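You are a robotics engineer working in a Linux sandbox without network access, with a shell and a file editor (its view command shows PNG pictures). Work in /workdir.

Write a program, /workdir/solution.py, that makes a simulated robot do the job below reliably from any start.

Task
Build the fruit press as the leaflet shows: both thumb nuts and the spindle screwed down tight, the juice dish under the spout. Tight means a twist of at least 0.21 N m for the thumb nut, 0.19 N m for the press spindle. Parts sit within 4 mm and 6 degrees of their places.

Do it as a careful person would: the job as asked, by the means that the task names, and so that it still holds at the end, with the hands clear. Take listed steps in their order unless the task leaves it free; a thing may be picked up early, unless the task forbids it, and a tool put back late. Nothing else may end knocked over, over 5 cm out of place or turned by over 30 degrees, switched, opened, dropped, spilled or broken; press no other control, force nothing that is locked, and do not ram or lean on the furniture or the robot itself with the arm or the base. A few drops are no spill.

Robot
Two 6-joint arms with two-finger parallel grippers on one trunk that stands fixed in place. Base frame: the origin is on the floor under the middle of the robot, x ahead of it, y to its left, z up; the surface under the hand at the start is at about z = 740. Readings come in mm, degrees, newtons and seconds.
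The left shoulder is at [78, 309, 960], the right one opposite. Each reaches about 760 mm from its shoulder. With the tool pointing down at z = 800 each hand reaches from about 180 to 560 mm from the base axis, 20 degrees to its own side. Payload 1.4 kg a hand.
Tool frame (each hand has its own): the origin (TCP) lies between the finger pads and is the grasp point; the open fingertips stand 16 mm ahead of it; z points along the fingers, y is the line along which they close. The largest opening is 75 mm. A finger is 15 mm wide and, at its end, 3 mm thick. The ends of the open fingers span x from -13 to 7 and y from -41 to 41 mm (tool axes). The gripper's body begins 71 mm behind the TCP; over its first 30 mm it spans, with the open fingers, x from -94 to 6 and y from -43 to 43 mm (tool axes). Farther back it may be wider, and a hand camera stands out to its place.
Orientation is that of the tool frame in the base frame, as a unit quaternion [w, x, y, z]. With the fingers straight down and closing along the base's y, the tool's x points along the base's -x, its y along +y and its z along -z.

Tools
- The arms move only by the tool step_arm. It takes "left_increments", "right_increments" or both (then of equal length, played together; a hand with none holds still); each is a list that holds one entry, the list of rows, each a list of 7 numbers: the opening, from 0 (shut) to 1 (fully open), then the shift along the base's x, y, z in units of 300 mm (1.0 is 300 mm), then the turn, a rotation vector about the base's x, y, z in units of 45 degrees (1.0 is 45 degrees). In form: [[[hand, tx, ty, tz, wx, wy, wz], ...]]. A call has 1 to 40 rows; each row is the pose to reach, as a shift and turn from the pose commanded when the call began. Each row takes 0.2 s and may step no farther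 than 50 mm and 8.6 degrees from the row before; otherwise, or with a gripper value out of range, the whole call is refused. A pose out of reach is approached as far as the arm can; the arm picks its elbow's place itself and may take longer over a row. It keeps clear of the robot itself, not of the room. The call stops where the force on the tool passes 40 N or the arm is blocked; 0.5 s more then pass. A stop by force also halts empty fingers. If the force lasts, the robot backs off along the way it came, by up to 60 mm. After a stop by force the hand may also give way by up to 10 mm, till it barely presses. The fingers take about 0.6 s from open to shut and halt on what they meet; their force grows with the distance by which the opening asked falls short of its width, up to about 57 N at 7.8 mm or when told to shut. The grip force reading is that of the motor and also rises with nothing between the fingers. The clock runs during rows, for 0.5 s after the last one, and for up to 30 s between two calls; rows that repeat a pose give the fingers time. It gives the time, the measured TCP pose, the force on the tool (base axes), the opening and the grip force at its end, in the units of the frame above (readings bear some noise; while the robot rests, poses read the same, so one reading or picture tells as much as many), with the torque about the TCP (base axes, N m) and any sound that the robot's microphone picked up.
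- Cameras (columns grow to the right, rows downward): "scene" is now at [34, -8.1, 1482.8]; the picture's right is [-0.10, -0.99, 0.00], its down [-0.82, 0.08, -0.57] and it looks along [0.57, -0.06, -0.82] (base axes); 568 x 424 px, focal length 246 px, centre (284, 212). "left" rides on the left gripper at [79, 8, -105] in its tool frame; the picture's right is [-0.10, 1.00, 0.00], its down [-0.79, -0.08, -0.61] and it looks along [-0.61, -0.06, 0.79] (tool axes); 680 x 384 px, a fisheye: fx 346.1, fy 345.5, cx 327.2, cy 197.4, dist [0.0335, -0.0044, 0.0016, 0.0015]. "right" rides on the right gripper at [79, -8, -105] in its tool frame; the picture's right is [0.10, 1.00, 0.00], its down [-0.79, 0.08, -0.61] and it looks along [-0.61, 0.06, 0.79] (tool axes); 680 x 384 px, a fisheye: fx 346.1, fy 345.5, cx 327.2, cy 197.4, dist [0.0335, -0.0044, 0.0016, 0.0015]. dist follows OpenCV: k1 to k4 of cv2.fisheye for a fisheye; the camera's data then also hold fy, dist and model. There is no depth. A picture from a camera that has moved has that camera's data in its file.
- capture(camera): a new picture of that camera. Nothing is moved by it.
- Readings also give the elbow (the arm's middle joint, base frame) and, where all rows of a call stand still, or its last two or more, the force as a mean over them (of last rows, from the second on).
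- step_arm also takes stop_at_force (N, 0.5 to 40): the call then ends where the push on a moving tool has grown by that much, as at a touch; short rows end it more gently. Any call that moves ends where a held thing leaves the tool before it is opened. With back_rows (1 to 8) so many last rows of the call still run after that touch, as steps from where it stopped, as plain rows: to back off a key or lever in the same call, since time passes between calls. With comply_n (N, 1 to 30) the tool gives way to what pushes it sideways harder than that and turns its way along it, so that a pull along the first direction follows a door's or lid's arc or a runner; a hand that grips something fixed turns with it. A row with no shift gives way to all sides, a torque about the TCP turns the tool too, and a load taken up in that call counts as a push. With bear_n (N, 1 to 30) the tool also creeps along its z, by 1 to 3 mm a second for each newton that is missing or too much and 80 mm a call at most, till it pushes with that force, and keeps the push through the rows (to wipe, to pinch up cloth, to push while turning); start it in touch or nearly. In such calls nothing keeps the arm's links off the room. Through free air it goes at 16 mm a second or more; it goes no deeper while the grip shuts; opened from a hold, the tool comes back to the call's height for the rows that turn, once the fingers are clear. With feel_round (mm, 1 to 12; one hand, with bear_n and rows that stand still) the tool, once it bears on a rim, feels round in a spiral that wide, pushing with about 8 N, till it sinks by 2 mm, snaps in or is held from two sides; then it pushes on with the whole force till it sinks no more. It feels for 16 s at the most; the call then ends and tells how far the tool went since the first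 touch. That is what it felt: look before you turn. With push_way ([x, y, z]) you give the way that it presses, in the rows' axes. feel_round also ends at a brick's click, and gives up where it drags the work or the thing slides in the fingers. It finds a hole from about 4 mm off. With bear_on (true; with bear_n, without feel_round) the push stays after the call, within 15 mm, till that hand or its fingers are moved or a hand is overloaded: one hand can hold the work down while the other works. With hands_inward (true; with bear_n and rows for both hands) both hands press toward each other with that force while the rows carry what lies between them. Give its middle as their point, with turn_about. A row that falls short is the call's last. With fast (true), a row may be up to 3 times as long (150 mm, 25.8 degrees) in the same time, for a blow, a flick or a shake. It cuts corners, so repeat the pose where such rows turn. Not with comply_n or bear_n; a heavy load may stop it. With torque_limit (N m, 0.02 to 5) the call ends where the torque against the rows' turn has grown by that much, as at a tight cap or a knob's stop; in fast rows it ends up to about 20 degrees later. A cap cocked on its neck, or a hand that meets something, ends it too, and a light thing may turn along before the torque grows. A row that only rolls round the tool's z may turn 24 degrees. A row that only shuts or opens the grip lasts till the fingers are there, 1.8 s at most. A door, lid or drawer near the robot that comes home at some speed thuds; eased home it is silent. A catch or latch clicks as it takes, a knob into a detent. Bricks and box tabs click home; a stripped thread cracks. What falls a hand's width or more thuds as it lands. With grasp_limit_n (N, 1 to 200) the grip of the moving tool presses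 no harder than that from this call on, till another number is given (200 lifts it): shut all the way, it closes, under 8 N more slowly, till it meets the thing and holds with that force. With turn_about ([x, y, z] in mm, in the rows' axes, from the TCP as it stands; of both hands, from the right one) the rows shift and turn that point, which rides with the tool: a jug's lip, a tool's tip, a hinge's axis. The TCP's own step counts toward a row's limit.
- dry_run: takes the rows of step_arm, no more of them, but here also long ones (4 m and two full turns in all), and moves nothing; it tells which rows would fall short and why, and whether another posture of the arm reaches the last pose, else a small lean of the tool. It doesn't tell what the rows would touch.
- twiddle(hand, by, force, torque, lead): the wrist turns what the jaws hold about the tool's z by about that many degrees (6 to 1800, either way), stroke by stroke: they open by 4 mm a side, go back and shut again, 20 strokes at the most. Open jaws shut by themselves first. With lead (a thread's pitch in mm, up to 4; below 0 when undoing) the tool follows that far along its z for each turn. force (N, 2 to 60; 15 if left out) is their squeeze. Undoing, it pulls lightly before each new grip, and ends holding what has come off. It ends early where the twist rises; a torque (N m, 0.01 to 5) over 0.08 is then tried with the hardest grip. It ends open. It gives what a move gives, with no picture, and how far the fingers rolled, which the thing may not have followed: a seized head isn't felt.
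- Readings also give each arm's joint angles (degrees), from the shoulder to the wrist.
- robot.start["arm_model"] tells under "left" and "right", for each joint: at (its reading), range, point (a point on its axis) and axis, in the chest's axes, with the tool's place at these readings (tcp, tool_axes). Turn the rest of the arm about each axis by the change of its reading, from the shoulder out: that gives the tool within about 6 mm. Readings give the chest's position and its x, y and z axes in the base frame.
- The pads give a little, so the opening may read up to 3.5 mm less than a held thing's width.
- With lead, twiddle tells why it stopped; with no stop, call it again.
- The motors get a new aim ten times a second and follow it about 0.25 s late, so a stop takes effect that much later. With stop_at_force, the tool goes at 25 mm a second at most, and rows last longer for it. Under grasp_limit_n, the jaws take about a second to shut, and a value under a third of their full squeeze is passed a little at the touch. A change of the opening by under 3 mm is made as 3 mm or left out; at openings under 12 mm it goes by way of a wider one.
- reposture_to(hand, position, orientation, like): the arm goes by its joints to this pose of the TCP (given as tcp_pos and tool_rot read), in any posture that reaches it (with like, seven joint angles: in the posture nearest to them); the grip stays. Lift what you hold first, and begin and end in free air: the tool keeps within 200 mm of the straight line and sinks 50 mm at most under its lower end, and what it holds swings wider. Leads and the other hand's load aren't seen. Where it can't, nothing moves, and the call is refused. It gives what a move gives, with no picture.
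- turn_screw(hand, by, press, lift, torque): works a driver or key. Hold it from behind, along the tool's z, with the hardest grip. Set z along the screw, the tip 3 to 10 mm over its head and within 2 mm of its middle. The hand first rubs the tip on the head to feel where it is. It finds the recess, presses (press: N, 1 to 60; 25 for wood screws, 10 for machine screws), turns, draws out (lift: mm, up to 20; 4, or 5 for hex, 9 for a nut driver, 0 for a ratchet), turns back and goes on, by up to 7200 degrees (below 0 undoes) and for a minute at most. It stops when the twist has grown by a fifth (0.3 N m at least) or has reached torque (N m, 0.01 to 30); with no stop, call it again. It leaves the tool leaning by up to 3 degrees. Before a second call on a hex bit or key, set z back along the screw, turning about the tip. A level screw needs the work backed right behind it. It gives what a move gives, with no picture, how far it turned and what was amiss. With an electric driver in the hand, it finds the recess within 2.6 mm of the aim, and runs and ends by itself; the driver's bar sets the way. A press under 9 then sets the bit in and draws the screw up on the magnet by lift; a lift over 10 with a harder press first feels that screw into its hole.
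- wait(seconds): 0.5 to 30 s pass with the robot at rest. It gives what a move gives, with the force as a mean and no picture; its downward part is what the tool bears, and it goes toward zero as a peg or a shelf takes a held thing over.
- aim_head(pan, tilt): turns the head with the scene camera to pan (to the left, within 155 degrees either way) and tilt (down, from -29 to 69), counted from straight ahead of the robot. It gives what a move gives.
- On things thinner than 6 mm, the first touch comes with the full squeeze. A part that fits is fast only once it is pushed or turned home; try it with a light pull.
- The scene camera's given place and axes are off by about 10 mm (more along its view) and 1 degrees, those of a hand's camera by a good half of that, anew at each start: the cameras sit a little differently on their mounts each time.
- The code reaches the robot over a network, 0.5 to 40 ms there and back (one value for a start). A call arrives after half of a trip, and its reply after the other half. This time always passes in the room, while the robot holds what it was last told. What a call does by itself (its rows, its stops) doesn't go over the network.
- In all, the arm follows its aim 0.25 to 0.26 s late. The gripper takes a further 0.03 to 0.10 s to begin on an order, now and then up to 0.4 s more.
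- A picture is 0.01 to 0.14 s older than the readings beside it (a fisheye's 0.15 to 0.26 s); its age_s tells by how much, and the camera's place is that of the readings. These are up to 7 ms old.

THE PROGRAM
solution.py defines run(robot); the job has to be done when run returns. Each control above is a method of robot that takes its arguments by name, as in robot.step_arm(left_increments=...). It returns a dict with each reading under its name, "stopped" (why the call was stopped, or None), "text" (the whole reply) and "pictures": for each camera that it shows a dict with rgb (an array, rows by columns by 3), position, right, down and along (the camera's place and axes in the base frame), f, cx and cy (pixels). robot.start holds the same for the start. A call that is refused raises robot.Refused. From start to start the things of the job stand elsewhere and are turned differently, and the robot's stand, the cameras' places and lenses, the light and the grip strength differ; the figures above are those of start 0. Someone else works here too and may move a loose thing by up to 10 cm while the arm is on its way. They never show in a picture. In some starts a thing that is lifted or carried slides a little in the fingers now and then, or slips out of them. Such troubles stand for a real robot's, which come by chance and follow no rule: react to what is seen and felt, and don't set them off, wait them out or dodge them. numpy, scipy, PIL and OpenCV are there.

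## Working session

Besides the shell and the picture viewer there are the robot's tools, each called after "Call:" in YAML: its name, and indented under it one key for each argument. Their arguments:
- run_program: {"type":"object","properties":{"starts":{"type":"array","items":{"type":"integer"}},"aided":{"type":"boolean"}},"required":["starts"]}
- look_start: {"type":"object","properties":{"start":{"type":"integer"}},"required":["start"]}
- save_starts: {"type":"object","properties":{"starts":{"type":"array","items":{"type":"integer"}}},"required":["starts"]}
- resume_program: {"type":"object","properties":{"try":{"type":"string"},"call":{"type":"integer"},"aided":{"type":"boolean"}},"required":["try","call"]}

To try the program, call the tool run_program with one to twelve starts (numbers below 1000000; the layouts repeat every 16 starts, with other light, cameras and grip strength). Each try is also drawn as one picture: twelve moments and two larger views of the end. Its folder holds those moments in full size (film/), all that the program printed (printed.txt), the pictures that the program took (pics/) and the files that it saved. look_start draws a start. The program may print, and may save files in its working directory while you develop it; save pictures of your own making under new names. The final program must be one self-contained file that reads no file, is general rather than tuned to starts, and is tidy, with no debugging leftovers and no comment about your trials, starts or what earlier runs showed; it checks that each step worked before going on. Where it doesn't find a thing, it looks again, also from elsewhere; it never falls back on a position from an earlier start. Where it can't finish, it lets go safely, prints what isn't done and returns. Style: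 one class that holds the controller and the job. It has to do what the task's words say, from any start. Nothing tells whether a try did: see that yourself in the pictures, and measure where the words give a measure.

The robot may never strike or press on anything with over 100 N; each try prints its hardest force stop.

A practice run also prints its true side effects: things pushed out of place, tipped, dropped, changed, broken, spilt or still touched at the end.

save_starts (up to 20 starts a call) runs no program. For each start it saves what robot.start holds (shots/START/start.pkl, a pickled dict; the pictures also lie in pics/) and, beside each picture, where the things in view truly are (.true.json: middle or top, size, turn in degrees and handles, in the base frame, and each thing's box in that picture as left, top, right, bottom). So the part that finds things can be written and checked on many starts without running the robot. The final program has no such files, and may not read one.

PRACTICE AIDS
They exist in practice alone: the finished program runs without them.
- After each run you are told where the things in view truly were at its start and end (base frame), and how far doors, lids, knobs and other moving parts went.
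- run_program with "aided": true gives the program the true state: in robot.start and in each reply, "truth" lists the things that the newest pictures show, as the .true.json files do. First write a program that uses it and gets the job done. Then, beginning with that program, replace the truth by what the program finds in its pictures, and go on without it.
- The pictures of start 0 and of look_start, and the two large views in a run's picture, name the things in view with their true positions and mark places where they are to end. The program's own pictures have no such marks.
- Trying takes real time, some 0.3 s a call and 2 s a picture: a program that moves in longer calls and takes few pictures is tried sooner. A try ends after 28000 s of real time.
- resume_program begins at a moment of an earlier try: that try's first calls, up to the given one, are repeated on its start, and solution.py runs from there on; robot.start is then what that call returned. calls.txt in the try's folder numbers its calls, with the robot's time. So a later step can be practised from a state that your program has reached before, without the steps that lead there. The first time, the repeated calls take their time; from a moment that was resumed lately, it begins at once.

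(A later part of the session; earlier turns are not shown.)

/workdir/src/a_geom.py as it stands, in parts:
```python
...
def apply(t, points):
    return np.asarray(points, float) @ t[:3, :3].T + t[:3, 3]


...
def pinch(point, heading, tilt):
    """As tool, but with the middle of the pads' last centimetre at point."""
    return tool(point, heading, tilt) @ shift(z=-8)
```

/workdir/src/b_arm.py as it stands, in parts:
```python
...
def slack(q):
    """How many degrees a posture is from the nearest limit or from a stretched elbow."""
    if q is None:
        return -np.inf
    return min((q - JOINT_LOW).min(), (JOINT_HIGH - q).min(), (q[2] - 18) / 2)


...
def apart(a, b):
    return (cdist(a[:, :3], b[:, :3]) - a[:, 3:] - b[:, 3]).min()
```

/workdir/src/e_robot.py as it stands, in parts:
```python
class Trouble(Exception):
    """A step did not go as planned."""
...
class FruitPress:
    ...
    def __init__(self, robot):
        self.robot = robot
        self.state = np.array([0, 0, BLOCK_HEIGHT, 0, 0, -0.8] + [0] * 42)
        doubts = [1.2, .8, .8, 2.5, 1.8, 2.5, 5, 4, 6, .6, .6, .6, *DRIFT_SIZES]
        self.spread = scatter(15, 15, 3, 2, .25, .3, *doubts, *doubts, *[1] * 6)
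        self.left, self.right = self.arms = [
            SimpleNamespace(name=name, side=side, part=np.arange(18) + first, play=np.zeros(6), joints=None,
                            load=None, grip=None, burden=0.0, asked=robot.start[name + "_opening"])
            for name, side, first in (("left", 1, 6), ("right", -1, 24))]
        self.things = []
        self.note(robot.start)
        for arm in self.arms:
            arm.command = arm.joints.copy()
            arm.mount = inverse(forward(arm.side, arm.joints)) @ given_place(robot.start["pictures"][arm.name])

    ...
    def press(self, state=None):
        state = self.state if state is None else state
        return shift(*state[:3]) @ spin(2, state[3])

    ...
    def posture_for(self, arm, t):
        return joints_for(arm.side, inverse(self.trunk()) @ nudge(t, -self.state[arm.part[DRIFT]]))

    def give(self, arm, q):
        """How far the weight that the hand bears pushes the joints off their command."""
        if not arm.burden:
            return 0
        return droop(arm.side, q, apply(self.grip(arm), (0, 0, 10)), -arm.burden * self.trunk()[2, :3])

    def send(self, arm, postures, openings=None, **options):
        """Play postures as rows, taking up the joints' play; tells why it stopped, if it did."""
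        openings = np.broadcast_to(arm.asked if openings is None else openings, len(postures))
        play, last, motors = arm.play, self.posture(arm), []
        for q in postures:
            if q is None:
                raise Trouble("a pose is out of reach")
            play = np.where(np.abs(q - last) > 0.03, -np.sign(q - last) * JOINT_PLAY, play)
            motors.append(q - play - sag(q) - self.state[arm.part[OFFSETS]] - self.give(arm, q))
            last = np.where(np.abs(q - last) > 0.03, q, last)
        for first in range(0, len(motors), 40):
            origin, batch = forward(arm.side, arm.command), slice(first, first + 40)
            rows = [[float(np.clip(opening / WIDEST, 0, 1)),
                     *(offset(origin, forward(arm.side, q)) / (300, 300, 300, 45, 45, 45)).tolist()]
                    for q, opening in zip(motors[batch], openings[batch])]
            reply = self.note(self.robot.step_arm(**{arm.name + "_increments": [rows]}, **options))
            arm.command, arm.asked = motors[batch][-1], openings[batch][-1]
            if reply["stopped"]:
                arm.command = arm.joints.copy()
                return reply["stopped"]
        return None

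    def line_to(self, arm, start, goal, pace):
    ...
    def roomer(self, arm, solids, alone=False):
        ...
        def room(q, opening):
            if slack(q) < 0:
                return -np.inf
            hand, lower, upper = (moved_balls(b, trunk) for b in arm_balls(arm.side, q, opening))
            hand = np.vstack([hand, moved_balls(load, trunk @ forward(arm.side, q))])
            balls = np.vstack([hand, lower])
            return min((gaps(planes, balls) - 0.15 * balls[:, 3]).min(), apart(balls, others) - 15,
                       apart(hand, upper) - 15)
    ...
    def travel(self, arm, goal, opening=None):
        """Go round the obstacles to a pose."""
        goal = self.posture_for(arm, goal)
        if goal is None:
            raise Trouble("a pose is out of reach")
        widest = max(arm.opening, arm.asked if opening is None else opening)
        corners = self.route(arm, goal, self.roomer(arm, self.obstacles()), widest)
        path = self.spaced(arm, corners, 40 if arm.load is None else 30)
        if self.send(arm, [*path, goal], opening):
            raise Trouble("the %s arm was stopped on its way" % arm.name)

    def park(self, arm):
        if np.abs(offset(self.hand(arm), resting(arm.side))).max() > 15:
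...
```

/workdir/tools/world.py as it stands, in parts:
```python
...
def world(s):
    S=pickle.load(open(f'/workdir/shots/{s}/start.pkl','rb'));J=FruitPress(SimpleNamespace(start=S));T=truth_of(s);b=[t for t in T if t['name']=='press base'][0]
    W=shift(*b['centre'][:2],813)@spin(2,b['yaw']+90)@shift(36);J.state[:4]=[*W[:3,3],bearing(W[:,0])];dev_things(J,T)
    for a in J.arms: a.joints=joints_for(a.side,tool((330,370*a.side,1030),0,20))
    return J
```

```bash
cd /workdir && cat src/c_vision.py src/d_parts.py
```

```text
# ---------------------------------------------------------------------------
# Shapes: edge samples for matching, convex solids for hiding and for clearance
# ---------------------------------------------------------------------------
ANY, GREEN, BRIGHT, ORANGE, YELLOW, DARK, GREY, WOOD = range(8)
CUES = np.array([[0, 0, 0], [-1.6, 1.6, 0], [.33, .34, .33], [1.2, .2, -1.1], [.3, .7, -1.1],
                 [-.33, -.34, -.33], [-1.5, 0, 1.9], [1.6, -1.9, 0]], np.float32)


def samples(points, tangents, inward, face_a, face_b, cue, crease):
    """Rows of point, tangent, side where the cue is high, two face normals, cue, crease."""
    count = len(points)
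    parts = [np.broadcast_to(p, (count, 3)) for p in (points, tangents, inward, face_a, face_b)]
    return np.hstack(parts + [np.full((count, 1), cue), np.full((count, 1), crease)])


def line(a, b, inward, face_a, face_b, cue, crease=1, gap=5.0):
    a, b = np.asarray(a, float), np.asarray(b, float)
    count = max(1, int(round(np.linalg.norm(b - a) / gap)))
    along = (np.arange(count)[:, None] + 0.5) / count
    return samples(a + along * (b - a), unit(b - a), inward, face_a, face_b, cue, crease)


def circle(centre, radius, cue, count=24, face=UP, inside=True):
    """A level circle on a face, with the cue high inside or outside it."""
    out = np.array([flat(360 * (k + 0.5) / count) for k in range(count)])
    return shape([samples(centre + radius * out, np.cross(UP, out), -out if inside else out, face, face, cue, 1)])


def shape(edges=(), solids=()):
    return SimpleNamespace(edges=np.vstack([np.zeros((0, 17)), *edges]), solids=list(solids))


def solid(corners, cue=ANY):
    planes = np.unique(ConvexHull(corners).equations.round(6), axis=0)
    return planes, cue


def join(*shapes):
    return shape([s.edges for s in shapes], [x for s in shapes for x in s.solids])


def placed(thing, t):
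    edges = thing.edges.copy()
    edges[:, :15] = (edges[:, :15].reshape(-1, 3) @ t[:3, :3].T).reshape(-1, 15)
    edges[:, :3] += t[:3, 3]
    return shape([edges], [(planes @ inverse(t), cue) for planes, cue in thing.solids])


def prism(outline, low, high, cue, creases=False, gap=5.0, taper=1.0):
    """An upright convex prism; with creases the edges inside its outline count as well."""
    outline = np.asarray(outline, float)
    foot = np.column_stack([outline * taper, np.full(len(outline), float(low))])
    head = np.column_stack([outline, np.full(len(outline), float(high))])
    walls = unit(np.cross(np.roll(head, -1, 0) - head, head - foot))
    edges = []
    for k, wall in enumerate(walls):
        if cue is not None:
            edges += [line(head[k], head[k + 1 - len(head)], -wall - UP, wall, UP, cue, 0, gap),
                      line(foot[k], foot[k + 1 - len(foot)], UP - wall, wall, -UP, cue, 0, gap),
                      line(foot[k], head[k], -wall - walls[k - 1], wall, walls[k - 1], cue, 0, gap)]
        if creases:
            edges += [line(head[k], head[k + 1 - len(head)], -wall, wall, UP, cue, 1, 2 * gap),
                      line(foot[k], head[k], wall, wall, walls[k - 1], cue, 1, 2 * gap)]
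    return shape(edges, [solid(np.vstack([foot, head]), ANY if cue is None else cue)])


def rectangle(x0, x1, y0, y1):
    return np.array([(x0, y0), (x1, y0), (x1, y1), (x0, y1)], float)


def outline_of(corners, height):
    """The two ends of each side of a level polygon, and the way inward from it."""
    corners = np.column_stack([corners, np.full(len(corners), float(height))])
    return [(a, b, unit(np.cross(UP, b - a))) for a, b in zip(corners, np.roll(corners, -1, 0))]


def box(x0, x1, y0, y1, low, high, cue, **options):
    return prism(rectangle(x0, x1, y0, y1), low, high, cue, **options)


def polygon(radius, sides):
    return radius * np.array([flat(360 * (k + 0.5) / sides)[:2] for k in range(sides)])


def cylinder(radius, low, high, cue, at=(0, 0), sides=24, **options):
    outline = polygon(radius * 2 / (1 + np.cos(np.pi / sides)), sides)
    return placed(prism(outline, low, high, cue, **options), shift(*at))


def stacked(solids):
    planes = np.vstack([p for p, _ in solids]).astype(np.float32)
    return planes, np.cumsum([0] + [len(p) for p, _ in solids[:-1]])


def crossings(solids, eye, points, grow):
    """Where the rays from eye (0) to points (1) enter and leave each solid."""
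    planes, starts = stacked(solids)
    slope = (points - eye).astype(np.float32) @ planes[:, :3].T
    slope[np.abs(slope) < 1e-6] = 1e-6
    at = (grow - planes[:, :3] @ eye - planes[:, 3]).astype(np.float32) / slope
    enter = np.maximum.reduceat(np.where(slope < 0, at, -np.inf), starts, axis=1)
    leave = np.minimum.reduceat(np.where(slope > 0, at, np.inf), starts, axis=1)
    return enter, leave


def hidden(solids, balls, eye, points):
    """Which points the solids or the balls hide from the eye."""
    way, centres = points - eye, balls[:, :3] - eye
    length = np.linalg.norm(way, axis=1, keepdims=True)
    along = way / length @ centres.T
    nearest = np.clip(along, 0, length)
    squares = (centres ** 2).sum(axis=1) - 2 * along * nearest + nearest ** 2
    result = (squares < (balls[:, 3] + 1.0) ** 2).any(axis=1)
    if solids and len(points):
        enter, leave = crossings(solids, eye, points, 1.0)
        result |= ((enter < leave) & (enter < 1) & (leave > 0)).any(axis=1)
    return result


def gaps(stack, balls):
    """The distance of each ball from the nearest of the stacked solids."""
    planes, starts = stack
    heights = balls[:, :3].astype(np.float32) @ planes[:, :3].T + planes[:, 3]
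    return np.maximum.reduceat(heights, starts, axis=1).min(axis=1) - balls[:, 3]


# ---------------------------------------------------------------------------
# Pictures: projection and the fitting of shapes to edges
# ---------------------------------------------------------------------------
def make_view(picture, place):
    rgb = np.asarray(picture["rgb"], np.float32)
    lens = [picture["f"], picture.get("fy", picture["f"]), picture["cx"], picture["cy"]]
    return SimpleNamespace(rgb=rgb, soft=cv2.GaussianBlur(rgb, (0, 0), 0.7), place=place,
                           lens=np.array(lens, float), dist=picture.get("dist"), slopes={},
                           cover=np.zeros((0, 4)))


def project(view, points):
    local = (points - view.place[:3, 3]) @ view.place[:3, :3]
    if view.dist is None:
        scale = 1 / np.maximum(local[..., 2], 1e-3)
    else:
        radius = np.hypot(local[..., 0], local[..., 1]) + 1e-9
        angle = np.arctan2(radius, local[..., 2])
        scale = angle * np.polyval([*view.dist[::-1], 1], np.minimum(angle, 1.4) ** 2) / radius
    return local[..., :2] * scale[..., None] * view.lens[:2] + view.lens[2:]


def rays(view, pixels):
    plane = (np.asarray(pixels, float) - view.lens[2:]) / view.lens[:2]
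    radius = np.linalg.norm(plane, axis=-1, keepdims=True) + 1e-9
    angle = np.arctan(radius)
    if view.dist is not None:
        for _ in range(5):
            angle = radius / np.polyval([*view.dist[::-1], 1], angle ** 2)
    local = np.concatenate([plane / radius * np.sin(angle), np.cos(angle)], axis=-1)
    return local @ view.place[:3, :3].T


def on_level(view, pixels, height):
    """The points at that height which the pixels show."""
    way, eye = rays(view, pixels), view.place[:3, 3]
    return eye + way * (height - eye[2]) / np.minimum(way[..., 2:], -0.02)


def in_picture(view, pixels, margin=4):
    size = np.array(view.rgb.shape[1::-1])
    return ((pixels > margin) & (pixels < size - 1 - margin)).all(axis=-1)


def pick(image, pixels):
    grid = np.asarray(pixels, np.float32).reshape(len(pixels), -1, 2)
    values = cv2.remap(image, grid, None, cv2.INTER_LINEAR, borderMode=cv2.BORDER_REPLICATE)
    return values.reshape(*pixels.shape[:-1], *image.shape[2:])


def visible_edges(view, thing, t, others=()):
    """Indices of the edge samples of a thing at pose t that the view shows."""
    eye = apply(inverse(t), view.place[:3, 3])
    edges = thing.edges
    towards = unit(eye - edges[:, :3])
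    front_a = (towards * edges[:, 9:12]).sum(1) > 0
    front_b = (towards * edges[:, 12:15]).sum(1) > 0
    index = np.flatnonzero(np.where(edges[:, 16] > 0, front_a & front_b, front_a ^ front_b))
    index = index[np.abs((towards[index] * edges[index, 3:6]).sum(1)) < 0.97]
    index = index[in_picture(view, project(view, apply(t, edges[index, :3])))]
    if thing.solids and len(index):
        inward = edges[index, 6:9]
        inward = unit(inward - towards[index] * (inward * towards[index]).sum(1, keepdims=True))
        near = edges[index, :3] + towards[index] * 2.5 - inward * 0.8 * (edges[index, 16:] == 0)
        enter, leave = crossings(thing.solids, eye, near, -0.4)
        hit, cues = enter < leave, np.array([cue for _, cue in thing.solids])
        alike = (cues == edges[index, 15:16]) & (cues != ANY) & (edges[index, 16:] == 0)
        index = index[~(hit & ((enter < 1) | alike)).any(axis=1)]
    points = apply(t, edges[index, :3] + towards[index] * 3)
    return index[~hidden(others, view.cover, view.place[:3, 3], points)]


def edge_frames(view, edges, t):
    """Pixels of edge samples, and their normals pointing to where the cue is high."""
    here = project(view, apply(t, edges[:, :3]))
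    along = unit(project(view, apply(t, edges[:, :3] + 0.2 * edges[:, 3:6])) - here)
    across = along[:, ::-1] * [1, -1]
    inward = project(view, apply(t, edges[:, :3] + 0.2 * edges[:, 6:9])) - here
    return here, across * np.where((across * inward).sum(1) < 0, -1, 1)[:, None]


def contrast(slope, inside, level, cues):
    """How strongly colour slopes answer their cues; 0.5 is a clear edge.

    Wood takes so many shades that any edge counts which has its hue on the inside.
    """
    cues = cues.astype(int)[:, None]
    value, size = np.einsum("nkc,nc->nk", slope, CUES[cues[:, 0]]), np.sqrt((slope ** 2).mean(axis=2)) * 0.8
    value = np.where(cues == ANY, size, value)
    if (cues == ORANGE).any():
        hue = (inside[..., 0] - inside[..., 2]) / (np.abs(inside.mean(axis=2)) + 15)
        value = np.where(cues == ORANGE, size * np.clip((hue - 0.25) / 0.15, 0, 1), value)
    value = np.maximum(value, 0) / (level + 25.0)
    return value / (value + 0.03)


def edge_peaks(view, pixels, normals, cues, reach):
    """Offsets and strengths of the edges that cross each normal."""
    steps = np.arange(-reach - 2, reach + 5, dtype=np.float32)
    grid = pixels[:, None] + steps[:, None] * normals[:, None]
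    beside = normals[:, None, ::-1] * [1.3, -1.3]
    profile = sum(pick(view.soft, grid + k * beside) for k in (-1, 0, 1)) / 3
    level = profile.mean(axis=(1, 2))[:, None]
    strength = contrast((profile[:, 2:-2] - profile[:, :-4]) / 2, profile[:, 4:], level, cues)
    raw = strength / (1 - strength)
    left, middle, right = raw[:, :-2], raw[:, 1:-1], raw[:, 2:]
    peak = (middle > left) & (middle >= right) & (strength[:, 1:-1] > 0.2)
    fine = 0.5 * (left - right) / np.minimum(left + right - 2 * middle, -1e-9)
    return steps[2:-4] + np.where(peak, fine, 0), np.where(peak, strength[:, 1:-1], 0)


def pixel_rates(view, points, origin):
    """Pixel motion of points for each of the six entries of a step about origin."""
    here = project(view, points)
    rates = np.stack([(project(view, points + 0.05 * e) - here) / 0.05 for e in np.eye(3)], axis=2)
    turning = np.radians(np.cross(np.eye(3)[None], (points - origin)[:, None]))
    return np.concatenate([rates, np.einsum("nij,nkj->nik", rates, turning)], axis=2)


def match_edges(view, thing, t, others, reach):
    index = visible_edges(view, thing, t, others)
    if len(index) < 3:
        return None
    edges = thing.edges[index]
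    pixels, normals = edge_frames(view, edges, t)
    places, strengths = edge_peaks(view, pixels, normals, edges[:, 15], reach)
    rates = np.einsum("ni,nij->nj", normals, pixel_rates(view, apply(t, edges[:, :3]), t[:3, 3]))
    return SimpleNamespace(view=view, index=index, pixels=pixels, normals=normals, places=places,
                           strengths=strengths, rates=rates)


def nearest_peaks(match, expected, width):
    miss = match.places - expected[:, None]
    merit = match.strengths ** 2 / (1 + (miss / width) ** 2) ** 2
    best = np.arange(len(miss)), merit.argmax(axis=1)
    return miss[best], merit[best], match.strengths[best]


def fit(views, thing, start, spread, others=(), reach=6, prior=None):
    """Move a thing's pose until its edges lie on those in the views.

    spread is the covariance of the pose around prior (start, if left out). The result has
    the pose, its covariance, and the share and the count of edge samples that were found.
    """
    prior = start if prior is None else prior
    stiffness = np.linalg.inv(spread)
    t, result = start, SimpleNamespace(pose=start, spread=spread, share=0.0, count=0, matches=[])
    for widths in ((reach * .7, reach * .5, reach * .35, reach * .25), (2, 1.5, 1.2, 1), (1, .9, .9)):
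        matches = [match_edges(v, thing, t, others, int(np.ceil(widths[0] / .7)) + 1) for v in views]
        matches = [m for m in matches if m]
        if not matches:
            break
        step, pull = np.zeros(6), offset(t, prior)
        for width in widths:
            normal, push, found = stiffness.copy(), stiffness @ (pull - step), []
            for m in matches:
                miss, merit, strength = nearest_peaks(m, m.rates @ step, max(width, 0.9))
                weight = merit * 3 / (1 + len(miss) / 60)
                normal += m.rates.T @ (m.rates * weight[:, None])
                push += m.rates.T @ (miss * weight)
                found.append((np.abs(miss) < 1.2) & (strength > 0.3))
            step += np.linalg.solve(normal, push)
        t, found = nudge(t, step), np.concatenate(found)
        result = SimpleNamespace(pose=t, spread=np.linalg.inv(normal), share=found.mean(),
                                 count=int(found.sum()), matches=matches)
    return result


def gradients(view, blur):
    """Colour slopes along columns and rows, and the colour, after blurring."""
    if blur not in view.slopes:
        smooth = cv2.GaussianBlur(view.rgb, (0, 0), blur)
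        view.slopes[blur] = (*(cv2.Sobel(smooth, -1, 1 - k, k) * blur / 6.5 for k in (0, 1)), smooth)
    return view.slopes[blur]


def search(view, thing, start, steps, others=(), gap=1.7, most=160):
    """How well the thing's edges are found after each of the steps from start, gap pixels apart."""
    index = visible_edges(view, thing, start, others)
    if len(index) < 6:
        return np.zeros(len(steps))
    edges = thing.edges[index[np.linspace(0, len(index) - 1, min(most, len(index))).astype(int)]]
    _, normals = edge_frames(view, edges, start)
    arms = edges[:, :3] @ start[:3, :3].T
    turns = Rotation.from_rotvec(steps[:, 3:], degrees=True).as_matrix()
    grid = project(view, ((arms @ turns.transpose(0, 2, 1)).transpose(1, 0, 2) + start[:3, 3] + steps[:, :3]))
    across, down, smooth = gradients(view, max(1.3, round(0.45 * gap)))
    slope = pick(across, grid) * normals[:, :1, None] + pick(down, grid) * normals[:, 1:, None]
    colour = pick(smooth, grid)
    merit = contrast(slope, colour + slope, colour.mean(axis=2), edges[:, 15])
    return np.where(in_picture(view, grid, 1), merit, 0.15).mean(axis=0)


def locate(views, thing, start, spread, others=(), tries=3):
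    """As fit, but first search the whole range that spread allows, from coarse to fine."""
    best, centre, scope = None, start, spread
    for _ in range(3):
        match = next(filter(None, (match_edges(v, thing, centre, others, 1) for v in views)), None)
        if match is None:
            return best or fit(views, thing, start, spread, others)
        root = np.linalg.cholesky(scope)
        _, sizes, ways = np.linalg.svd(match.rates @ root / np.sqrt(len(match.rates)), full_matrices=False)
        gap = 1.7
        while np.prod(2 * np.floor(2.8 * sizes / gap) + 1) > 12000:
            gap *= 1.1
        ticks = [np.arange(-n, n + 1) * gap / max(s, 1e-6) for s, n in zip(sizes, np.floor(2.8 * sizes / gap))]
        draws = np.array(list(itertools.product(*ticks)))
        draws = draws[np.linalg.norm(draws, axis=1) < 3.2]
        steps = draws @ ways @ root.T
        merit = np.mean([search(v, thing, centre, steps, others, gap) for v in views], axis=0)
        merit -= 0.002 * (draws ** 2).sum(axis=1)
        for _ in range(tries * (1 + (gap > 2.5))):
            if merit.max() > -1:
                top = merit.argmax()
                result = fit(views, thing, nudge(centre, steps[top]), spread, others, 3 + gap, start)
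                best = result if best is None or result.share > best.share else best
                merit[np.linalg.norm((draws - draws[top]) * sizes, axis=1) < 1.8 * gap] = -2
        if gap < 2.2:
            break
        root = root @ ways.T * np.minimum(1, 0.55 * gap / np.maximum(sizes, 1e-6))
        centre, scope = best.pose, root @ root.T
    return best


def given_place(picture):
    axes = np.column_stack([picture["right"], picture["down"], picture["along"]])
    return pose(picture["position"], Rotation.from_matrix(axes).as_matrix())


# ---------------------------------------------------------------------------
# The things. The press has its origin in the middle of the slotted block's top, with x
# pointing away from the spout; every other part has it in the middle of its underside.
# ---------------------------------------------------------------------------
BLOCK_HEIGHT = 813.0
TABLE, BOARD = -73.0, -57.8
POST_Y, SHOULDER, STUD_TOP = 105.0, 91.8, 119.7
SLOT_RADIUS, SLOT_DEPTH = 50.0, 13.5
TRAY_FLOOR, POCKET_DEPTH = 5.0, 17.0
KNOB_LOW, KNOB_HIGH = 68.0, 84.0


def finger_shape(opening):
    edges, face = [], unit((0.5, 0, -1))
    for side in (-1, 1):
        for a, b, inward, gap in (((-55, 2.8, -40), (-14.3, 0.1, 5), (0, 1, 0), 3),
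                                  ((6.9, 3.0, 15.8), (6.9, 7.8, -11.2), (0, -1, 0), 2.3),
                                  ((6.9, 7.8, -11.2), (7, 21.6, -45), (0, -1, 0), 3),
                                  ((6.9, 0.1, 15.8), (6.9, 2.2, 15.8), (0, 0, -1), 0.7)):
            a, b = (np.add([a, b], (0, opening / 2, 0)) * (1, side, 1))
            edges.append(line(a, b, np.multiply(inward, (1, side, 1)), face, face, DARK, 1, gap))
    return shape(edges)


def press_shape():
    slot = [line((59.25, -16, 0), (59.25, 16, 0), (-1, 0, 0), UP, UP, BRIGHT, 1, 6.4)]
    for a, b, inward in outline_of(rectangle(45.31, 54.65, -11.49, 11.49), 0):
        slot += [line(a - 0.77 * UP, b - 0.77 * UP, inward, inward + UP, UP, DARK, 1, 5.5),
                 line(a - 0.77 * inward, b - 0.77 * inward, inward, -inward - UP, UP, DARK, 1, 5.5)]
    gutter = circle(-5.5 * UP, 67.9, DARK, 60)
    gutter.edges = gutter.edges[np.r_[0:28, 32:60]]
    board = rectangle(-144.55, 72.97, -123.6, 123.6)
    parts = [placed(shape(slot), spin(2, 36 * k)) for k in range(10)]
    parts += [gutter, cylinder(71.44, -18.36, -5.5, GREEN, sides=48, gap=20),
              prism(polygon(62.3, 10), -5.5, -0.8, None), cylinder(39.05, BOARD, -18.36, GREEN, gap=7),
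              box(-10.7, 10.7, -117, 117, BOARD, -45, GREEN, gap=6.3),
              box(-87.36, -65, -8.6, 8.6, -19.4, -9.56, GREEN, gap=9), prism(board, TABLE, BOARD, None),
              shape([line(a, b, inward, -inward, UP, WOOD, 0, 15) for a, b, inward in outline_of(board, BOARD)])]
    for y in (-POST_Y, POST_Y):
        parts += [cylinder(6.8, -45, SHOULDER, ANY, (0, y), sides=16, gap=8),
                  cylinder(3.5, SHOULDER, STUD_TOP, ANY, (0, y), sides=12)]
    return join(*parts)


def stave_shape(sunk=0):
    return box(-4.3, 4.3, -11.15, 11.15, sunk, 84.6, ORANGE, gap=3.5, creases=True)


def slot_seat(turn):
    return spin(2, turn) @ shift(SLOT_RADIUS, 0, -SLOT_DEPTH)


def tray_shape():
    edges, walls = [], []
    for a, b, inward in outline_of(rectangle(-153, 153, -139, 139), 11):
        c, d = a + 18 * unit(b - a), b - 18 * unit(b - a)
        edges += [line(c, d, inward, -inward, UP, GREY, 0, 14),
                  line(c + 3 * inward, d + 3 * inward, -inward, UP, UP, BRIGHT, 1, 14)]
        walls.append(solid([p + w * inward - h * UP for p in (a, b) for w in (0, 3.5) for h in (0, 11)]))
    return join(shape(edges, walls), box(-153, 153, -139, 139, 0, TRAY_FLOOR - 0.1, None))


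def hoop_shape():
    sector = [r * flat(turn)[:2] for r, turn in ((48.5, -10), (63.4, -10), (63.4, 10), (48.5, 10))]
    return join(circle(15 * UP, 60.7, GREY, 48), circle(15 * UP, 48.9, GREY, 48, inside=False),
                *(placed(prism(sector, 0, 14, None), spin(2, turn)) for turn in range(0, 360, 20)))


def plate_shape():
    return join(circle(10 * UP, 43.2, ORANGE, 48), cylinder(43.5, 0, 9.5, None),
                cylinder(14.4, 10, 86, ANY, sides=16, gap=6), circle(89 * UP, 14.3, GREY, 24),
                cylinder(14.3, 86, 88.5, None, sides=16))


def beam_shape():
    parts = [box(-10.1, 10.1, -POST_Y, POST_Y, 0.5, 15.5, GREEN, gap=6)]
    for y, boss, hole in ((-POST_Y, 13.9, 4.25), (0, 17.9, 6.3), (POST_Y, 13.9, 4.25)):
        parts += [cylinder(boss, 0.5, 15.5, GREEN, (0, y), sides=16, gap=7), circle((0, y, 15.6), hole, DARK, 14)]
    return join(*parts)


def spindle_shape():
    lobes = [26 * flat(turn + aside)[:2] for turn in range(0, 360, 60) for aside in (-4, 4)]
    return join(prism(lobes, KNOB_LOW, KNOB_HIGH, DARK, gap=4), cylinder(5.8, 0, KNOB_LOW, GREY, sides=12, gap=4))


def pinches(width, points, tilts, heading=0):
    """Grips as tool poses in a part's frame, each with the width that the fingers meet."""
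    return [(pinch(apply(spin(2, heading), point), heading, tilt), width) for point in points for tilt in tilts]


def kind(name, model, grips=(), turns=(np.eye(4),), spare=20, squeeze=35, weight=0.0):
    """turns leave the part looking the same; spare is how much wider than it the fingers open."""
    return SimpleNamespace(name=name, shape=model, grips=grips, turns=turns, spare=spare, squeeze=squeeze,
                           weight=weight)


STAVE_PATH = [(0, 0, 22), (0, 0, 7)]
ROUND = [spin(2, turn) for turn in range(0, 360, 12)]
HALVES = [np.eye(4), spin(2, 180)]
POCKETS = [shift(x, y, TRAY_FLOOR) for x in (53, 118) for y in range(-100, 101, 50)]
PRESS = press_shape()
SURROUNDINGS = join(box(0, 1200, -900, 900, -200, TABLE, None), box(-300, 165, -700, 700, -200, 85, None))
TRAY = kind("tray", tray_shape())
RACK = kind("tray of staves", join(TRAY.shape, *(placed(box(-8, 8, -15, 15, 0, POCKET_DEPTH - 1, None), pocket)
                                                 for pocket in POCKETS)))
LEAFLET = kind("leaflet", box(0, 175, -200, 200, 0, 280, None))
STAVE = kind("stave", stave_shape(),
             pinches(23, [(0, 0, 82), (0, 0, 85), (-3, 0, 85)], range(0, 91, 10))
             + pinches(9, [(0, 0, 82), (0, 0, 85)], range(-20, 91, 10), 90),
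             HALVES + [shift(z=85) @ spin(0, 180) @ half for half in HALVES], spare=14)
HOOP = kind("hoop", hoop_shape(), pinches(13.5, [(0, 55.7, 15.5)], range(0, 51, 10))
            + pinches(13.5, [(0, -55.7, 15.5)], range(0, 51, 10)), ROUND, weight=2.0)
PLATE = kind("pressing plate", plate_shape(), pinches(29, [(0, 0, 83)], range(10, 71, 10)), ROUND, weight=1.3)
BEAM = kind("cross beam", beam_shape(), [grip for heading in range(70, 111, 10)
                                         for grip in pinches(36, [(0, 0, 13)], range(0, 51, 10), heading)],
            HALVES, squeeze=200, weight=6.4)
NUT = kind("thumb nut", join(cylinder(14.9, 5.7, 18, YELLOW, gap=4), circle(18 * UP, 4.05, DARK, 12),
                             cylinder(8, 0, 5.7, None)), pinches(30, [(0, 0, 14.5)], range(0, 56, 5)), ROUND, spare=16, weight=0.6)
SPINDLE = kind("spindle", spindle_shape())
DISH = kind("juice dish", join(cylinder(27.9, 1, 32.5, BRIGHT, taper=0.9, gap=7),
                               circle(32.5 * UP, 24.5, BRIGHT, inside=False)),
            pinches(55, [(0, 0, 24)], range(10, 61, 10)), ROUND, squeeze=20)
```

```bash
cd /workdir && cat tools/devlib.py dev/common.py dev/st2.py dev/st3.py tools/mk.py tools/sv.py tools/world.py
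```

```text
import pickle,time,traceback
np.set_printoptions(precision=2,suppress=True,linewidth=170)
LOGF=[];SHOTS=[];T0=time.time()
def log(*a):
    LOGF.append(' '.join(('%.2f'%x if isinstance(x,(float,np.floating)) else str(x)) for x in a))
def keep(J,view,tag,thing=None):
    SHOTS.append(dict(tag=tag,arm=view.arm.name,rgb=view.rgb.astype(np.uint8),place=view.place.copy(),lens=view.lens,dist=view.dist,cover=view.cover.astype(np.float32),press=J.press(),hand=J.hand(view.arm),
        kind=thing and thing.kind.name,held=thing and J.where(thing),things=[(t.kind.name,J.where(t)) for t in J.things if t is not thing and t.pose is not None]));LOGF[-1:]=[''.join(LOGF[-1:])+' #%d'%(len(SHOTS)-1)]
def finish():
    open('out.txt','w').write('\n'.join(LOGF)+'\n')
    if SHOTS: pickle.dump(SHOTS,open('shots.pkl','wb'))
def guarded(f):
    def run(robot):
        try: f(robot)
        except Exception: log(traceback.format_exc());print(traceback.format_exc()[-600:])
        finally: log('real %.0f'%(time.time()-T0));finish()
    return run
def truths(robot):
    T=robot.capture(camera='scene')['truth'];return T['things'] if isinstance(T,dict) else T
KINDS={k.name:k for k in (STAVE,HOOP,PLATE,BEAM,DISH,NUT,SPINDLE,RACK,TRAY,LEAFLET)}
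def dev_things(J,T):
    d=J.press()@shift(-36);b=[t for t in T if t['name']=='press base'][0];S=shift(*(d[:2,3]-b['centre'][:2]),J.state[2]-813)
    M={'beech stave':STAVE,'steel hoop':HOOP,'pressing plate':PLATE,'cross beam':BEAM,'juice dish':DISH,'thumb nut':NUT};J.things=[]
    for t in T:
        if t['name'] in M: J.things.append(new_thing(M[t['name']],S@shift(*t['centre'][:2],t['foot_top_z'][0])@spin(2,t['yaw']+90)))
    st=[t for t in J.things if t.kind is STAVE];c=np.mean([t.pose[:3,3] for t in st],0)
    J.things.append(new_thing(RACK,pose(c,st[0].pose[:3,:3])@shift(-85.5,0,-5)))
    p=J.things[-1].pose[:3,3];q=J.press()[:3,3]
    J.things.append(new_thing(LEAFLET,shift(p[0]+175,q[1],740)))
def of(J,k): return [t for t in J.things if t.kind is k]
def state_of(J,a): return 'F',np.array(J.reading[a.name+'_contact_force']),'T',np.array(J.reading[a.name+'_ft_torque']),'w',J.reading[a.name+'_opening'],J.reading[a.name+'_grasp_force']
class Counter:
    def __init__(s,r): s.r=r;s.n=0;s.start=r.start;s.Refused=r.Refused
    def __getattr__(s,k):
        def f(**a):
            s.n+=1;r=getattr(s.r,k)(**a)
            if k!='capture':
                x=[l for l in r['text'].split('\n') if l.strip() and not l.startswith(('time:','left_','right_','chest','head pan','truth'))]
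                if x or r['stopped']: log('   [%d %s stopped=%s] '%(s.n,k,r['stopped'])+' | '.join(x)[:400])
            return r
        return f
CHECKS={}
def check(J,name):
    "checkpoint for resume"
    A=[{**a.__dict__,'load':None if a.load is None else [t is a.load for t in J.things].index(True)} for a in J.arms]
    CHECKS[name]=dict(n=J.robot.n,state=J.state.copy(),spread=J.spread.copy(),arms=pickle.loads(pickle.dumps(A)),things=[({**t.__dict__,'kind':t.kind.name,'shape':None}) for t in J.things])
    log('CHECK',name,'call',J.robot.n,'t',J.reading['time']);pickle.dump(CHECKS,open('checks.pkl','wb'))
def restore(robot):
    import base64,zlib
    C=pickle.loads(zlib.decompress(base64.b64decode(SAVED)));J=FruitPress.__new__(FruitPress);J.robot=Counter(robot);J.robot.n=C['n'];J.state,J.spread=C['state'],C['spread']
    J.things=[SimpleNamespace(**{**t,'kind':KINDS[t['kind']],'shape':KINDS[t['kind']].shape}) for t in C['things']]
    J.left,J.right=J.arms=[SimpleNamespace(**{'burden':0.,**a,'load':None if a['load'] is None else J.things[a['load']]}) for a in C['arms']];J.note(J.robot.wait(seconds=.5));return J
def doubt(J,a):
    f=lambda s:inverse(J.press(s))@J.held(a,s);o=f(J.state);R=np.column_stack([offset(o,f(J.state+.01*e))*100 for e in np.eye(48)]);return np.sqrt(np.diag(R@J.spread@R.T))[:3]
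def true_in_press(J,names=None,cam='scene'):
    T=J.robot.capture(camera=cam).get('truth');T=(T['things'] if isinstance(T,dict) else T) or []
    b=[t for t in T if t['name']=='press base']
    if not b: return 'no truth'
    b=b[0];W=inverse(shift(*b['centre'][:2],813)@spin(2,b['yaw']+90)@shift(35))
    return '; '.join('%s %s t%s'%(t['name'].split()[-1],apply(W,t['centre']).round(1),t.get('tilt')) for t in T if t['name']!='press base' and (t['name'].split()[-1] in names if names else t['name']!='beech stave'))
def get(J,things,seat,path):
    p=J.plan(things,seat,path)
    log('==',p.thing.kind.name,p.arm.name,'w',p.width,'tilt',180-lean(p.grip),'merits',*p.merits,'t',J.reading['time'])
    J.take(p);return p
def begin(robot):
    J=FruitPress(Counter(robot));J.find_press();T=truths(J.robot);dev_things(J,T);L,Rr=J.arms
    J.calibrate(Rr);J.park(Rr);J.calibrate(L);J.things=[];dev_things(J,T)
    log(J.state[:6],J.state[6:42].reshape(-1,6))
    staves=of(J,STAVE);rack=of(J,RACK)[0]
    STAND=stave_shape(POCKET_DEPTH)
    v=J.go_look(L,[t.pose[:3,3]+50*UP for t in staves],330,0,35,skip=staves)
    f=locate([v],join(*[placed(STAND,p) for p in POCKETS]),rack.pose,scatter(8,8,1.5,.3,.3,1.5));log('rack',f.share,offset(rack.pose,f.pose));rack.pose=f.pose
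    for t,p in zip(staves,POCKETS): t.pose=rack.pose@p
    check(J,'cal')
    return J
@guarded
def run(robot):
    J=restore(robot);staves=of(J,STAVE);free=lambda:[t for t in staves if t.seat is None]
    for slot in J.slot_order((216,36,180,0,324),free()):
        p=get(J,free(),slot_seat(slot),STAVE_PATH);a=p.arm;log('slot',slot)
        J.enter(a,p.seat,SLOT_DEPTH,[(0,0,0),(0,0,15),(0,0,40)])
        J.let_go(a,p.seat);J.inspect(p.thing,J.arms);check(J,'s%d'%slot)
    check(J,'staves')
@guarded
def run(robot):
    J=restore(robot)
    ring=[(r*np.cos(a),r*np.sin(a),z) for a in np.arange(0,6.28,.8) for r,z in((63,15),)]
    p=get(J,of(J,HOOP),shift(z=59.5),[(0,0,22),(0,0,7)]);a=p.arm;check(J,'hoopheld')
    J.enter(a,p.seat,12,ring);J.let_go(a,p.seat);log(true_in_press(J,[p.thing.kind.name.split()[-1]]));J.inspect(p.thing,J.arms);check(J,'hoop')
    p=get(J,of(J,PLATE),np.eye(4),[(0,0,83),(0,0,40),(0,0,0)]);a=p.arm;check(J,'plateheld')
    J.enter(a,p.seat,74,[(0,0,40),(44,0,10),(-44,0,10),(0,44,10),(0,-44,10)])
    r=J.glide(a,[(J.hand_at(a,p.seat,(0,0,10)),4),(J.hand_at(a,p.seat,(0,0,-3)),2)],stop_at_force=12);log('down',r,J.astray(a,p.seat),*state_of(J,a))
    J.let_go(a,p.seat);log(true_in_press(J,[p.thing.kind.name.split()[-1]]));J.inspect(p.thing,J.arms);check(J,'plate')
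    p=get(J,of(J,BEAM),shift(z=SHOULDER),[(0,0,36),(0,0,0)]);a=p.arm;check(J,'beamheld')
    J.enter(a,p.seat,28,[(0,y,z) for y in (-105,105) for z in (-4,17)])
    r=J.glide(a,[(J.hand_at(a,p.seat,(0,0,-3)),2)],stop_at_force=12);log('down',r,J.astray(a,p.seat),*state_of(J,a))
    J.let_go(a,p.seat);log(true_in_press(J,[p.thing.kind.name.split()[-1]]));J.inspect(p.thing,J.arms);check(J,'beam')
# mk.py [dev_script [run checkpoint]] : solution.py = src parts + tools/devlib.py + dev script ; no arg = final
import sys,glob,pickle,base64,zlib,os
s=''.join(open(f).read().rstrip('\n')+('\n\n' if os.path.basename(f)[0]>='e' else '\n\n\n') for f in sorted(glob.glob('/workdir/src/[a-y]_*.py')))
if len(sys.argv)>1:
    s+='\n'+open('/workdir/tools/devlib.py').read()+'\n'+open('/workdir/dev/common.py').read()+'\n'+open(sys.argv[1]).read()
    if len(sys.argv)>2:
        d=glob.glob('/workdir/runs/'+sys.argv[2]+'*')[0];C=pickle.load(open(d+'/checks.pkl','rb'))[sys.argv[3]];print('resume',os.path.basename(d),'call',C['n'])
        s+='\nSAVED=%r\n'%base64.b64encode(zlib.compress(pickle.dumps(C)))
else: s=s.rstrip('\n')+'\n\n\n'+open('/workdir/src/z_run.py').read()
open('/workdir/solution.py','w').write(s);compile(s,'solution.py','exec');print(s.count('\n'),'lines')
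# sv.py run idx-list scale cols [crop radius mm-free]
exec(open('/workdir/tools/world.py').read())
S=pickle.load(open(glob.glob('runs/'+sys.argv[1]+'*/shots.pkl')[0],'rb'));ims=[]
if len(sys.argv)<3: print([(i,s['tag'],s['arm'][0]) for i,s in enumerate(S)]);sys.exit()
for k in eval(sys.argv[2]):
    s=S[k];v=shot_view(s);it=[(PRESS,s['press'])]
    if s.get('held') is not None: it.append((KINDS[s['kind']].shape,s['held']))
    R=int(sys.argv[5]) if len(sys.argv)>5 else 0;crop=None
    if R: c=np.clip(project(v,it[-1][1][:3,3]),(R,min(R,192)),(680-R,max(384-R,192)));crop=(c[0]-R,c[1]-R,c[0]+R,c[1]+R)
    oth=[x for n,t in s['things'] for x in placed(KINDS[n].shape,t).solids]
    ims.append(draw(v,it if not os.environ.get('RAW') else [],float(sys.argv[3]),crop,oth,text='%d %s'%(k,s['tag'])))
sheet(ims,int(sys.argv[4]))
exec(open('/workdir/tools/dv.py').read());exec(open('/workdir/tools/devlib.py').read())
def truth_of(s):
    T={}
    for c in ['scene','right','left']:
        for t in json.load(open(f'/workdir/shots/{s}/pics/000_{c}.true.json'))['things']: T[(t['name'],tuple(t['centre']))]=t
    return list(T.values())
def world(s):
    S=pickle.load(open(f'/workdir/shots/{s}/start.pkl','rb'));J=FruitPress(SimpleNamespace(start=S));T=truth_of(s);b=[t for t in T if t['name']=='press base'][0]
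    W=shift(*b['centre'][:2],813)@spin(2,b['yaw']+90)@shift(36);J.state[:4]=[*W[:3,3],bearing(W[:,0])];dev_things(J,T)
    for a in J.arms: a.joints=joints_for(a.side,tool((330,370*a.side,1030),0,20))
    return J
```

```bash
cd /workdir && python - <<'E'
import re
p='src/e_robot.py';s=open(p).read()
s=s.replace('''            if reply["stopped"]:
                arm.command = arm.joints.copy()
                return reply["stopped"]
        return None
''','''            if reply["stopped"] or "out of reach" in reply["text"]:
                self.anchor(arm, afresh=True)
                return reply["stopped"] or "out of reach"
        return None

    def anchor(self, arm, afresh=False):
        """Rows count from the motors' aim, which is not read out: average it from where the arm rests."""
        arm.rests = 1 if afresh else min(arm.rests + 1, 10)
        arm.command = arm.command + (arm.joints - self.give(arm, arm.joints) - arm.command) / arm.rests
''')
s=s.replace("load=None, grip=None, burden=0.0,","load=None, grip=None, burden=0.0, rests=5,")
s=s.replace('''            raise Trouble("the %s arm was stopped on its way" % arm.name)
''','''            raise Trouble("the %s arm was stopped on its way" % arm.name)
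        self.anchor(arm)
''')
s=s.replace("apart(balls, others) - 15,","apart(balls, others) - 30,")
open(p,'w').write(s)
p='tools/devlib.py';s=open(p).read()
s=s.replace("and not l.startswith(('time:'","and 'allow a turn' not in l and not l.startswith(('time:'")
s=s.replace("{'burden':0.,","{'burden':0.,'rests':5,")
open(p,'w').write(s)
E
grep -n "out of reach" -B3 -A3 runs/026*/out.txt | cut -c1-420 | head -40; grep -c "allow" runs/026*/out.txt; grep "allow" runs/026*/out.txt | head -3 | cut -c1-500
```

```text
49-settled None [ 1.54 -0.02 67.79 -0.05 -0.3   0.  ] F [0.5 1.  0.3] T [-0.03  0.   -0.05] w 27.10 29.60
50-   [317 step_arm stopped=None] right joints allow a turn about the tool's z of: [90.0, 0.0]
51-down None [ 1.81  0.31  1.38  0.1  -0.62  0.11] F [-1.1 -0.3 -0.4] T [0.   0.01 0.01] w 27.10 30.00
52:   [318 step_arm stopped=None] right hand out of reach, approached as far as the arm can: row 1 (row 1: the arm would meet the other arm; short by 3.0 mm and 1.0 degrees) | right joints allow a turn about the tool's z of: [90.0, 0.0]
53-   [319 step_arm stopped=None] right joints allow a turn about the tool's z of: [90.0, 0.0]
54-   [320 step_arm stopped=None] right joints allow a turn about the tool's z of: [90.0, -10.0]
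55-plate [-0.6  2.4 45. ] t0
49
   [276 step_arm stopped=None] right joints allow a turn about the tool's z of: [140.0, -110.0]
   [277 step_arm stopped=None] left joints allow a turn about the tool's z of: [200.0, -50.0]
   [280 step_arm stopped=None] left joints allow a turn about the tool's z of: [200.0, -50.0]
```

```bash
cd /workdir && python tools/mk.py dev/st3.py 018 staves && cat > /tmp/r.py <<'E'
exec(open('/workdir/tools/world.py').read())
for s in range(16):
    J=world(s);P=J.press();o='%2d p(%.0f,%.0f) yaw %4.0f '%(s,P[0,3],P[1,3],J.state[3])
    for nm,pt in (('nutA',(0,-105,134)),('nutB',(0,105,134)),('spin',(0,0,188))):
        p=apply(P,pt);o+='| '+nm
        for a in J.arms:
            # least tilt with a 80deg heading range
            res=None
            for tilt in range(0,91,5):
                ok=np.array([slack(J.posture_for(a,pinch(p,h,tilt)))>3 for h in range(-180,180,5)])
                if ok.sum()*5>=90: res=(tilt,ok.sum()*5);break
            o+=' %s%s'%(a.name[0],res)
    print(o)
E
python /tmp/r.py
```

```text
resume 018_start4 call 274
1293 lines
 0 p(516,-47) yaw    1 | nutA l(60, np.int64(90)) r(15, np.int64(110))| nutB l(25, np.int64(110)) r(45, np.int64(100))| spin l(50, np.int64(100)) r(35, np.int64(95))
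 1 p(523,-38) yaw   -4 | nutA l(60, np.int64(95)) r(15, np.int64(105))| nutB l(25, np.int64(90)) r(50, np.int64(100))| spin l(50, np.int64(100)) r(40, np.int64(105))
 2 p(543,19) yaw   -2 | nutA l(55, np.int64(95)) r(30, np.int64(115))| nutB l(25, np.int64(105)) r(60, np.int64(90))| spin l(45, np.int64(95)) r(50, np.int64(95))
 3 p(456,-43) yaw   -7 | nutA l(45, np.int64(95)) r(0, np.int64(160))| nutB l(15, np.int64(125)) r(35, np.int64(105))| spin l(35, np.int64(95)) r(25, np.int64(110))
 4 p(443,-85) yaw    6 | nutA l(55, np.int64(90)) r(0, np.int64(175))| nutB l(15, np.int64(140)) r(20, np.int64(125))| spin l(40, np.int64(95)) r(20, np.int64(120))
 5 p(438,-129) yaw  -91 | nutA l(20, np.int64(90)) r(0, np.int64(240))| nutB l(60, np.int64(90)) r(25, np.int64(115))| spin l(50, np.int64(100)) r(15, np.int64(120))
 6 p(503,28) yaw   84 | nutA l(55, np.int64(100)) r(60, np.int64(95))| nutB l(0, np.int64(110)) r(15, np.int64(115))| spin l(35, np.int64(100)) r(45, np.int64(100))
 7 p(469,-40) yaw    0 | nutA l(50, np.int64(90)) r(5, np.int64(235))| nutB l(15, np.int64(135)) r(35, np.int64(100))| spin l(40, np.int64(105)) r(25, np.int64(95))
 8 p(513,2) yaw   -2 | nutA l(50, np.int64(95)) r(20, np.int64(125))| nutB l(20, np.int64(115)) r(50, np.int64(90))| spin l(40, np.int64(95)) r(40, np.int64(90))
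 9 p(487,-31) yaw    3 | nutA l(55, np.int64(95)) r(10, np.int64(105))| nutB l(15, np.int64(115)) r(40, np.int64(100))| spin l(40, np.int64(95)) r(30, np.int64(100))
10 p(485,4) yaw   -6 | nutA l(40, np.int64(90)) r(10, np.int64(125))| nutB l(15, np.int64(120)) r(50, np.int64(100))| spin l(35, np.int64(105)) r(35, np.int64(95))
11 p(518,-35) yaw    0 | nutA l(60, np.int64(95)) r(15, np.int64(95))| nutB l(25, np.int64(110)) r(45, np.int64(95))| spin l(50, np.int64(100)) r(40, np.int64(105))
12 p(507,7) yaw    4 | nutA l(50, np.int64(95)) r(20, np.int64(115))| nutB l(15, np.int64(115)) r(50, np.int64(95))| spin l(40, np.int64(100)) r(40, np.int64(95))
13 p(482,-26) yaw    2 | nutA l(50, np.int64(95)) r(10, np.int64(130))| nutB l(15, np.int64(130)) r(40, np.int64(100))| spin l(40, np.int64(100)) r(30, np.int64(100))
14 p(522,14) yaw    5 | nutA l(55, np.int64(100)) r(25, np.int64(105))| nutB l(15, np.int64(90)) r(55, np.int64(100))| spin l(40, np.int64(90)) r(45, np.int64(95))
15 p(470,-40) yaw   -1 | nutA l(50, np.int64(90)) r(5, np.int64(235))| nutB l(15, np.int64(125)) r(35, np.int64(100))| spin l(40, np.int64(105)) r(25, np.int64(90))
```

Call:
resume_program:
  try: "018_start4"
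  call: 274
  aided: true

```text
start 4: the program ran to its end; ended at 671 s after 78 calls; force stops 0; side effects: none; picture: runs/027_start4/film.png
truly, at the start (base frame, mm): press base middle [407.0, -89.0, 836.0], turned -84.0 degrees; beech stave middle [520.0, 319.0, 787.0], turned -89.0 degrees; beech stave middle [521.0, 269.0, 787.0], turned -89.0 degrees; beech stave middle [522.0, 219.0, 787.0], turned -89.0 degrees; beech stave middle [523.0, 169.0, 787.0], turned -89.0 degrees; beech stave middle [524.0, 119.0, 787.0], turned -89.0 degrees; beech stave middle [455.0, 318.0, 787.0], turned -89.0 degrees; beech stave middle [456.0, 268.0, 787.0], turned -89.0 degrees; beech stave middle [457.0, 218.0, 787.0], turned -89.0 degrees; beech stave middle [458.0, 168.0, 787.0], turned -89.0 degrees; beech stave middle [459.0, 118.0, 787.0], turned -89.0 degrees; steel hoop middle [338.0, 165.0, 752.0], turned -89.0 degrees; pressing plate middle [488.0, -320.0, 789.0], turned -90.0 degrees; cross beam middle [293.0, -390.0, 753.0], turned -90.0 degrees; juice dish middle [345.0, 283.0, 761.0], turned 44.0 degrees; thumb nut middle [395.0, -308.0, 754.0], turned 92.0 degrees
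truly, at the end (base frame, mm): press base middle [407.0, -89.0, 836.0], turned -84.0 degrees; beech stave middle [392.0, -90.0, 842.0], turned 96.0 degrees; beech stave middle [405.0, -118.0, 842.0], turned -47.0 degrees; beech stave middle [479.0, -51.0, 842.0], turned -48.0 degrees; beech stave middle [491.0, -79.0, 842.0], turned -84.0 degrees; beech stave middle [485.0, -109.0, 842.0], turned -120.0 degrees; beech stave middle [400.0, -60.0, 843.0], turned 60.0 degrees; beech stave middle [421.0, -40.0, 842.0], turned -156.0 degrees; beech stave middle [432.0, -134.0, 842.0], turned -10.0 degrees; beech stave middle [452.0, -36.0, 842.0], turned -10.0 degrees; beech stave middle [463.0, -130.0, 842.0], turned -156.0 degrees; steel hoop middle [441.0, -84.0, 881.0], turned -69.0 degrees; pressing plate middle [442.0, -83.0, 858.0], turned -84.0 degrees; cross beam middle [442.0, -84.0, 913.0], turned -84.0 degrees; juice dish middle [345.0, 283.0, 761.0], turned 44.0 degrees; thumb nut middle [395.0, -308.0, 754.0], turned 92.0 degrees
```

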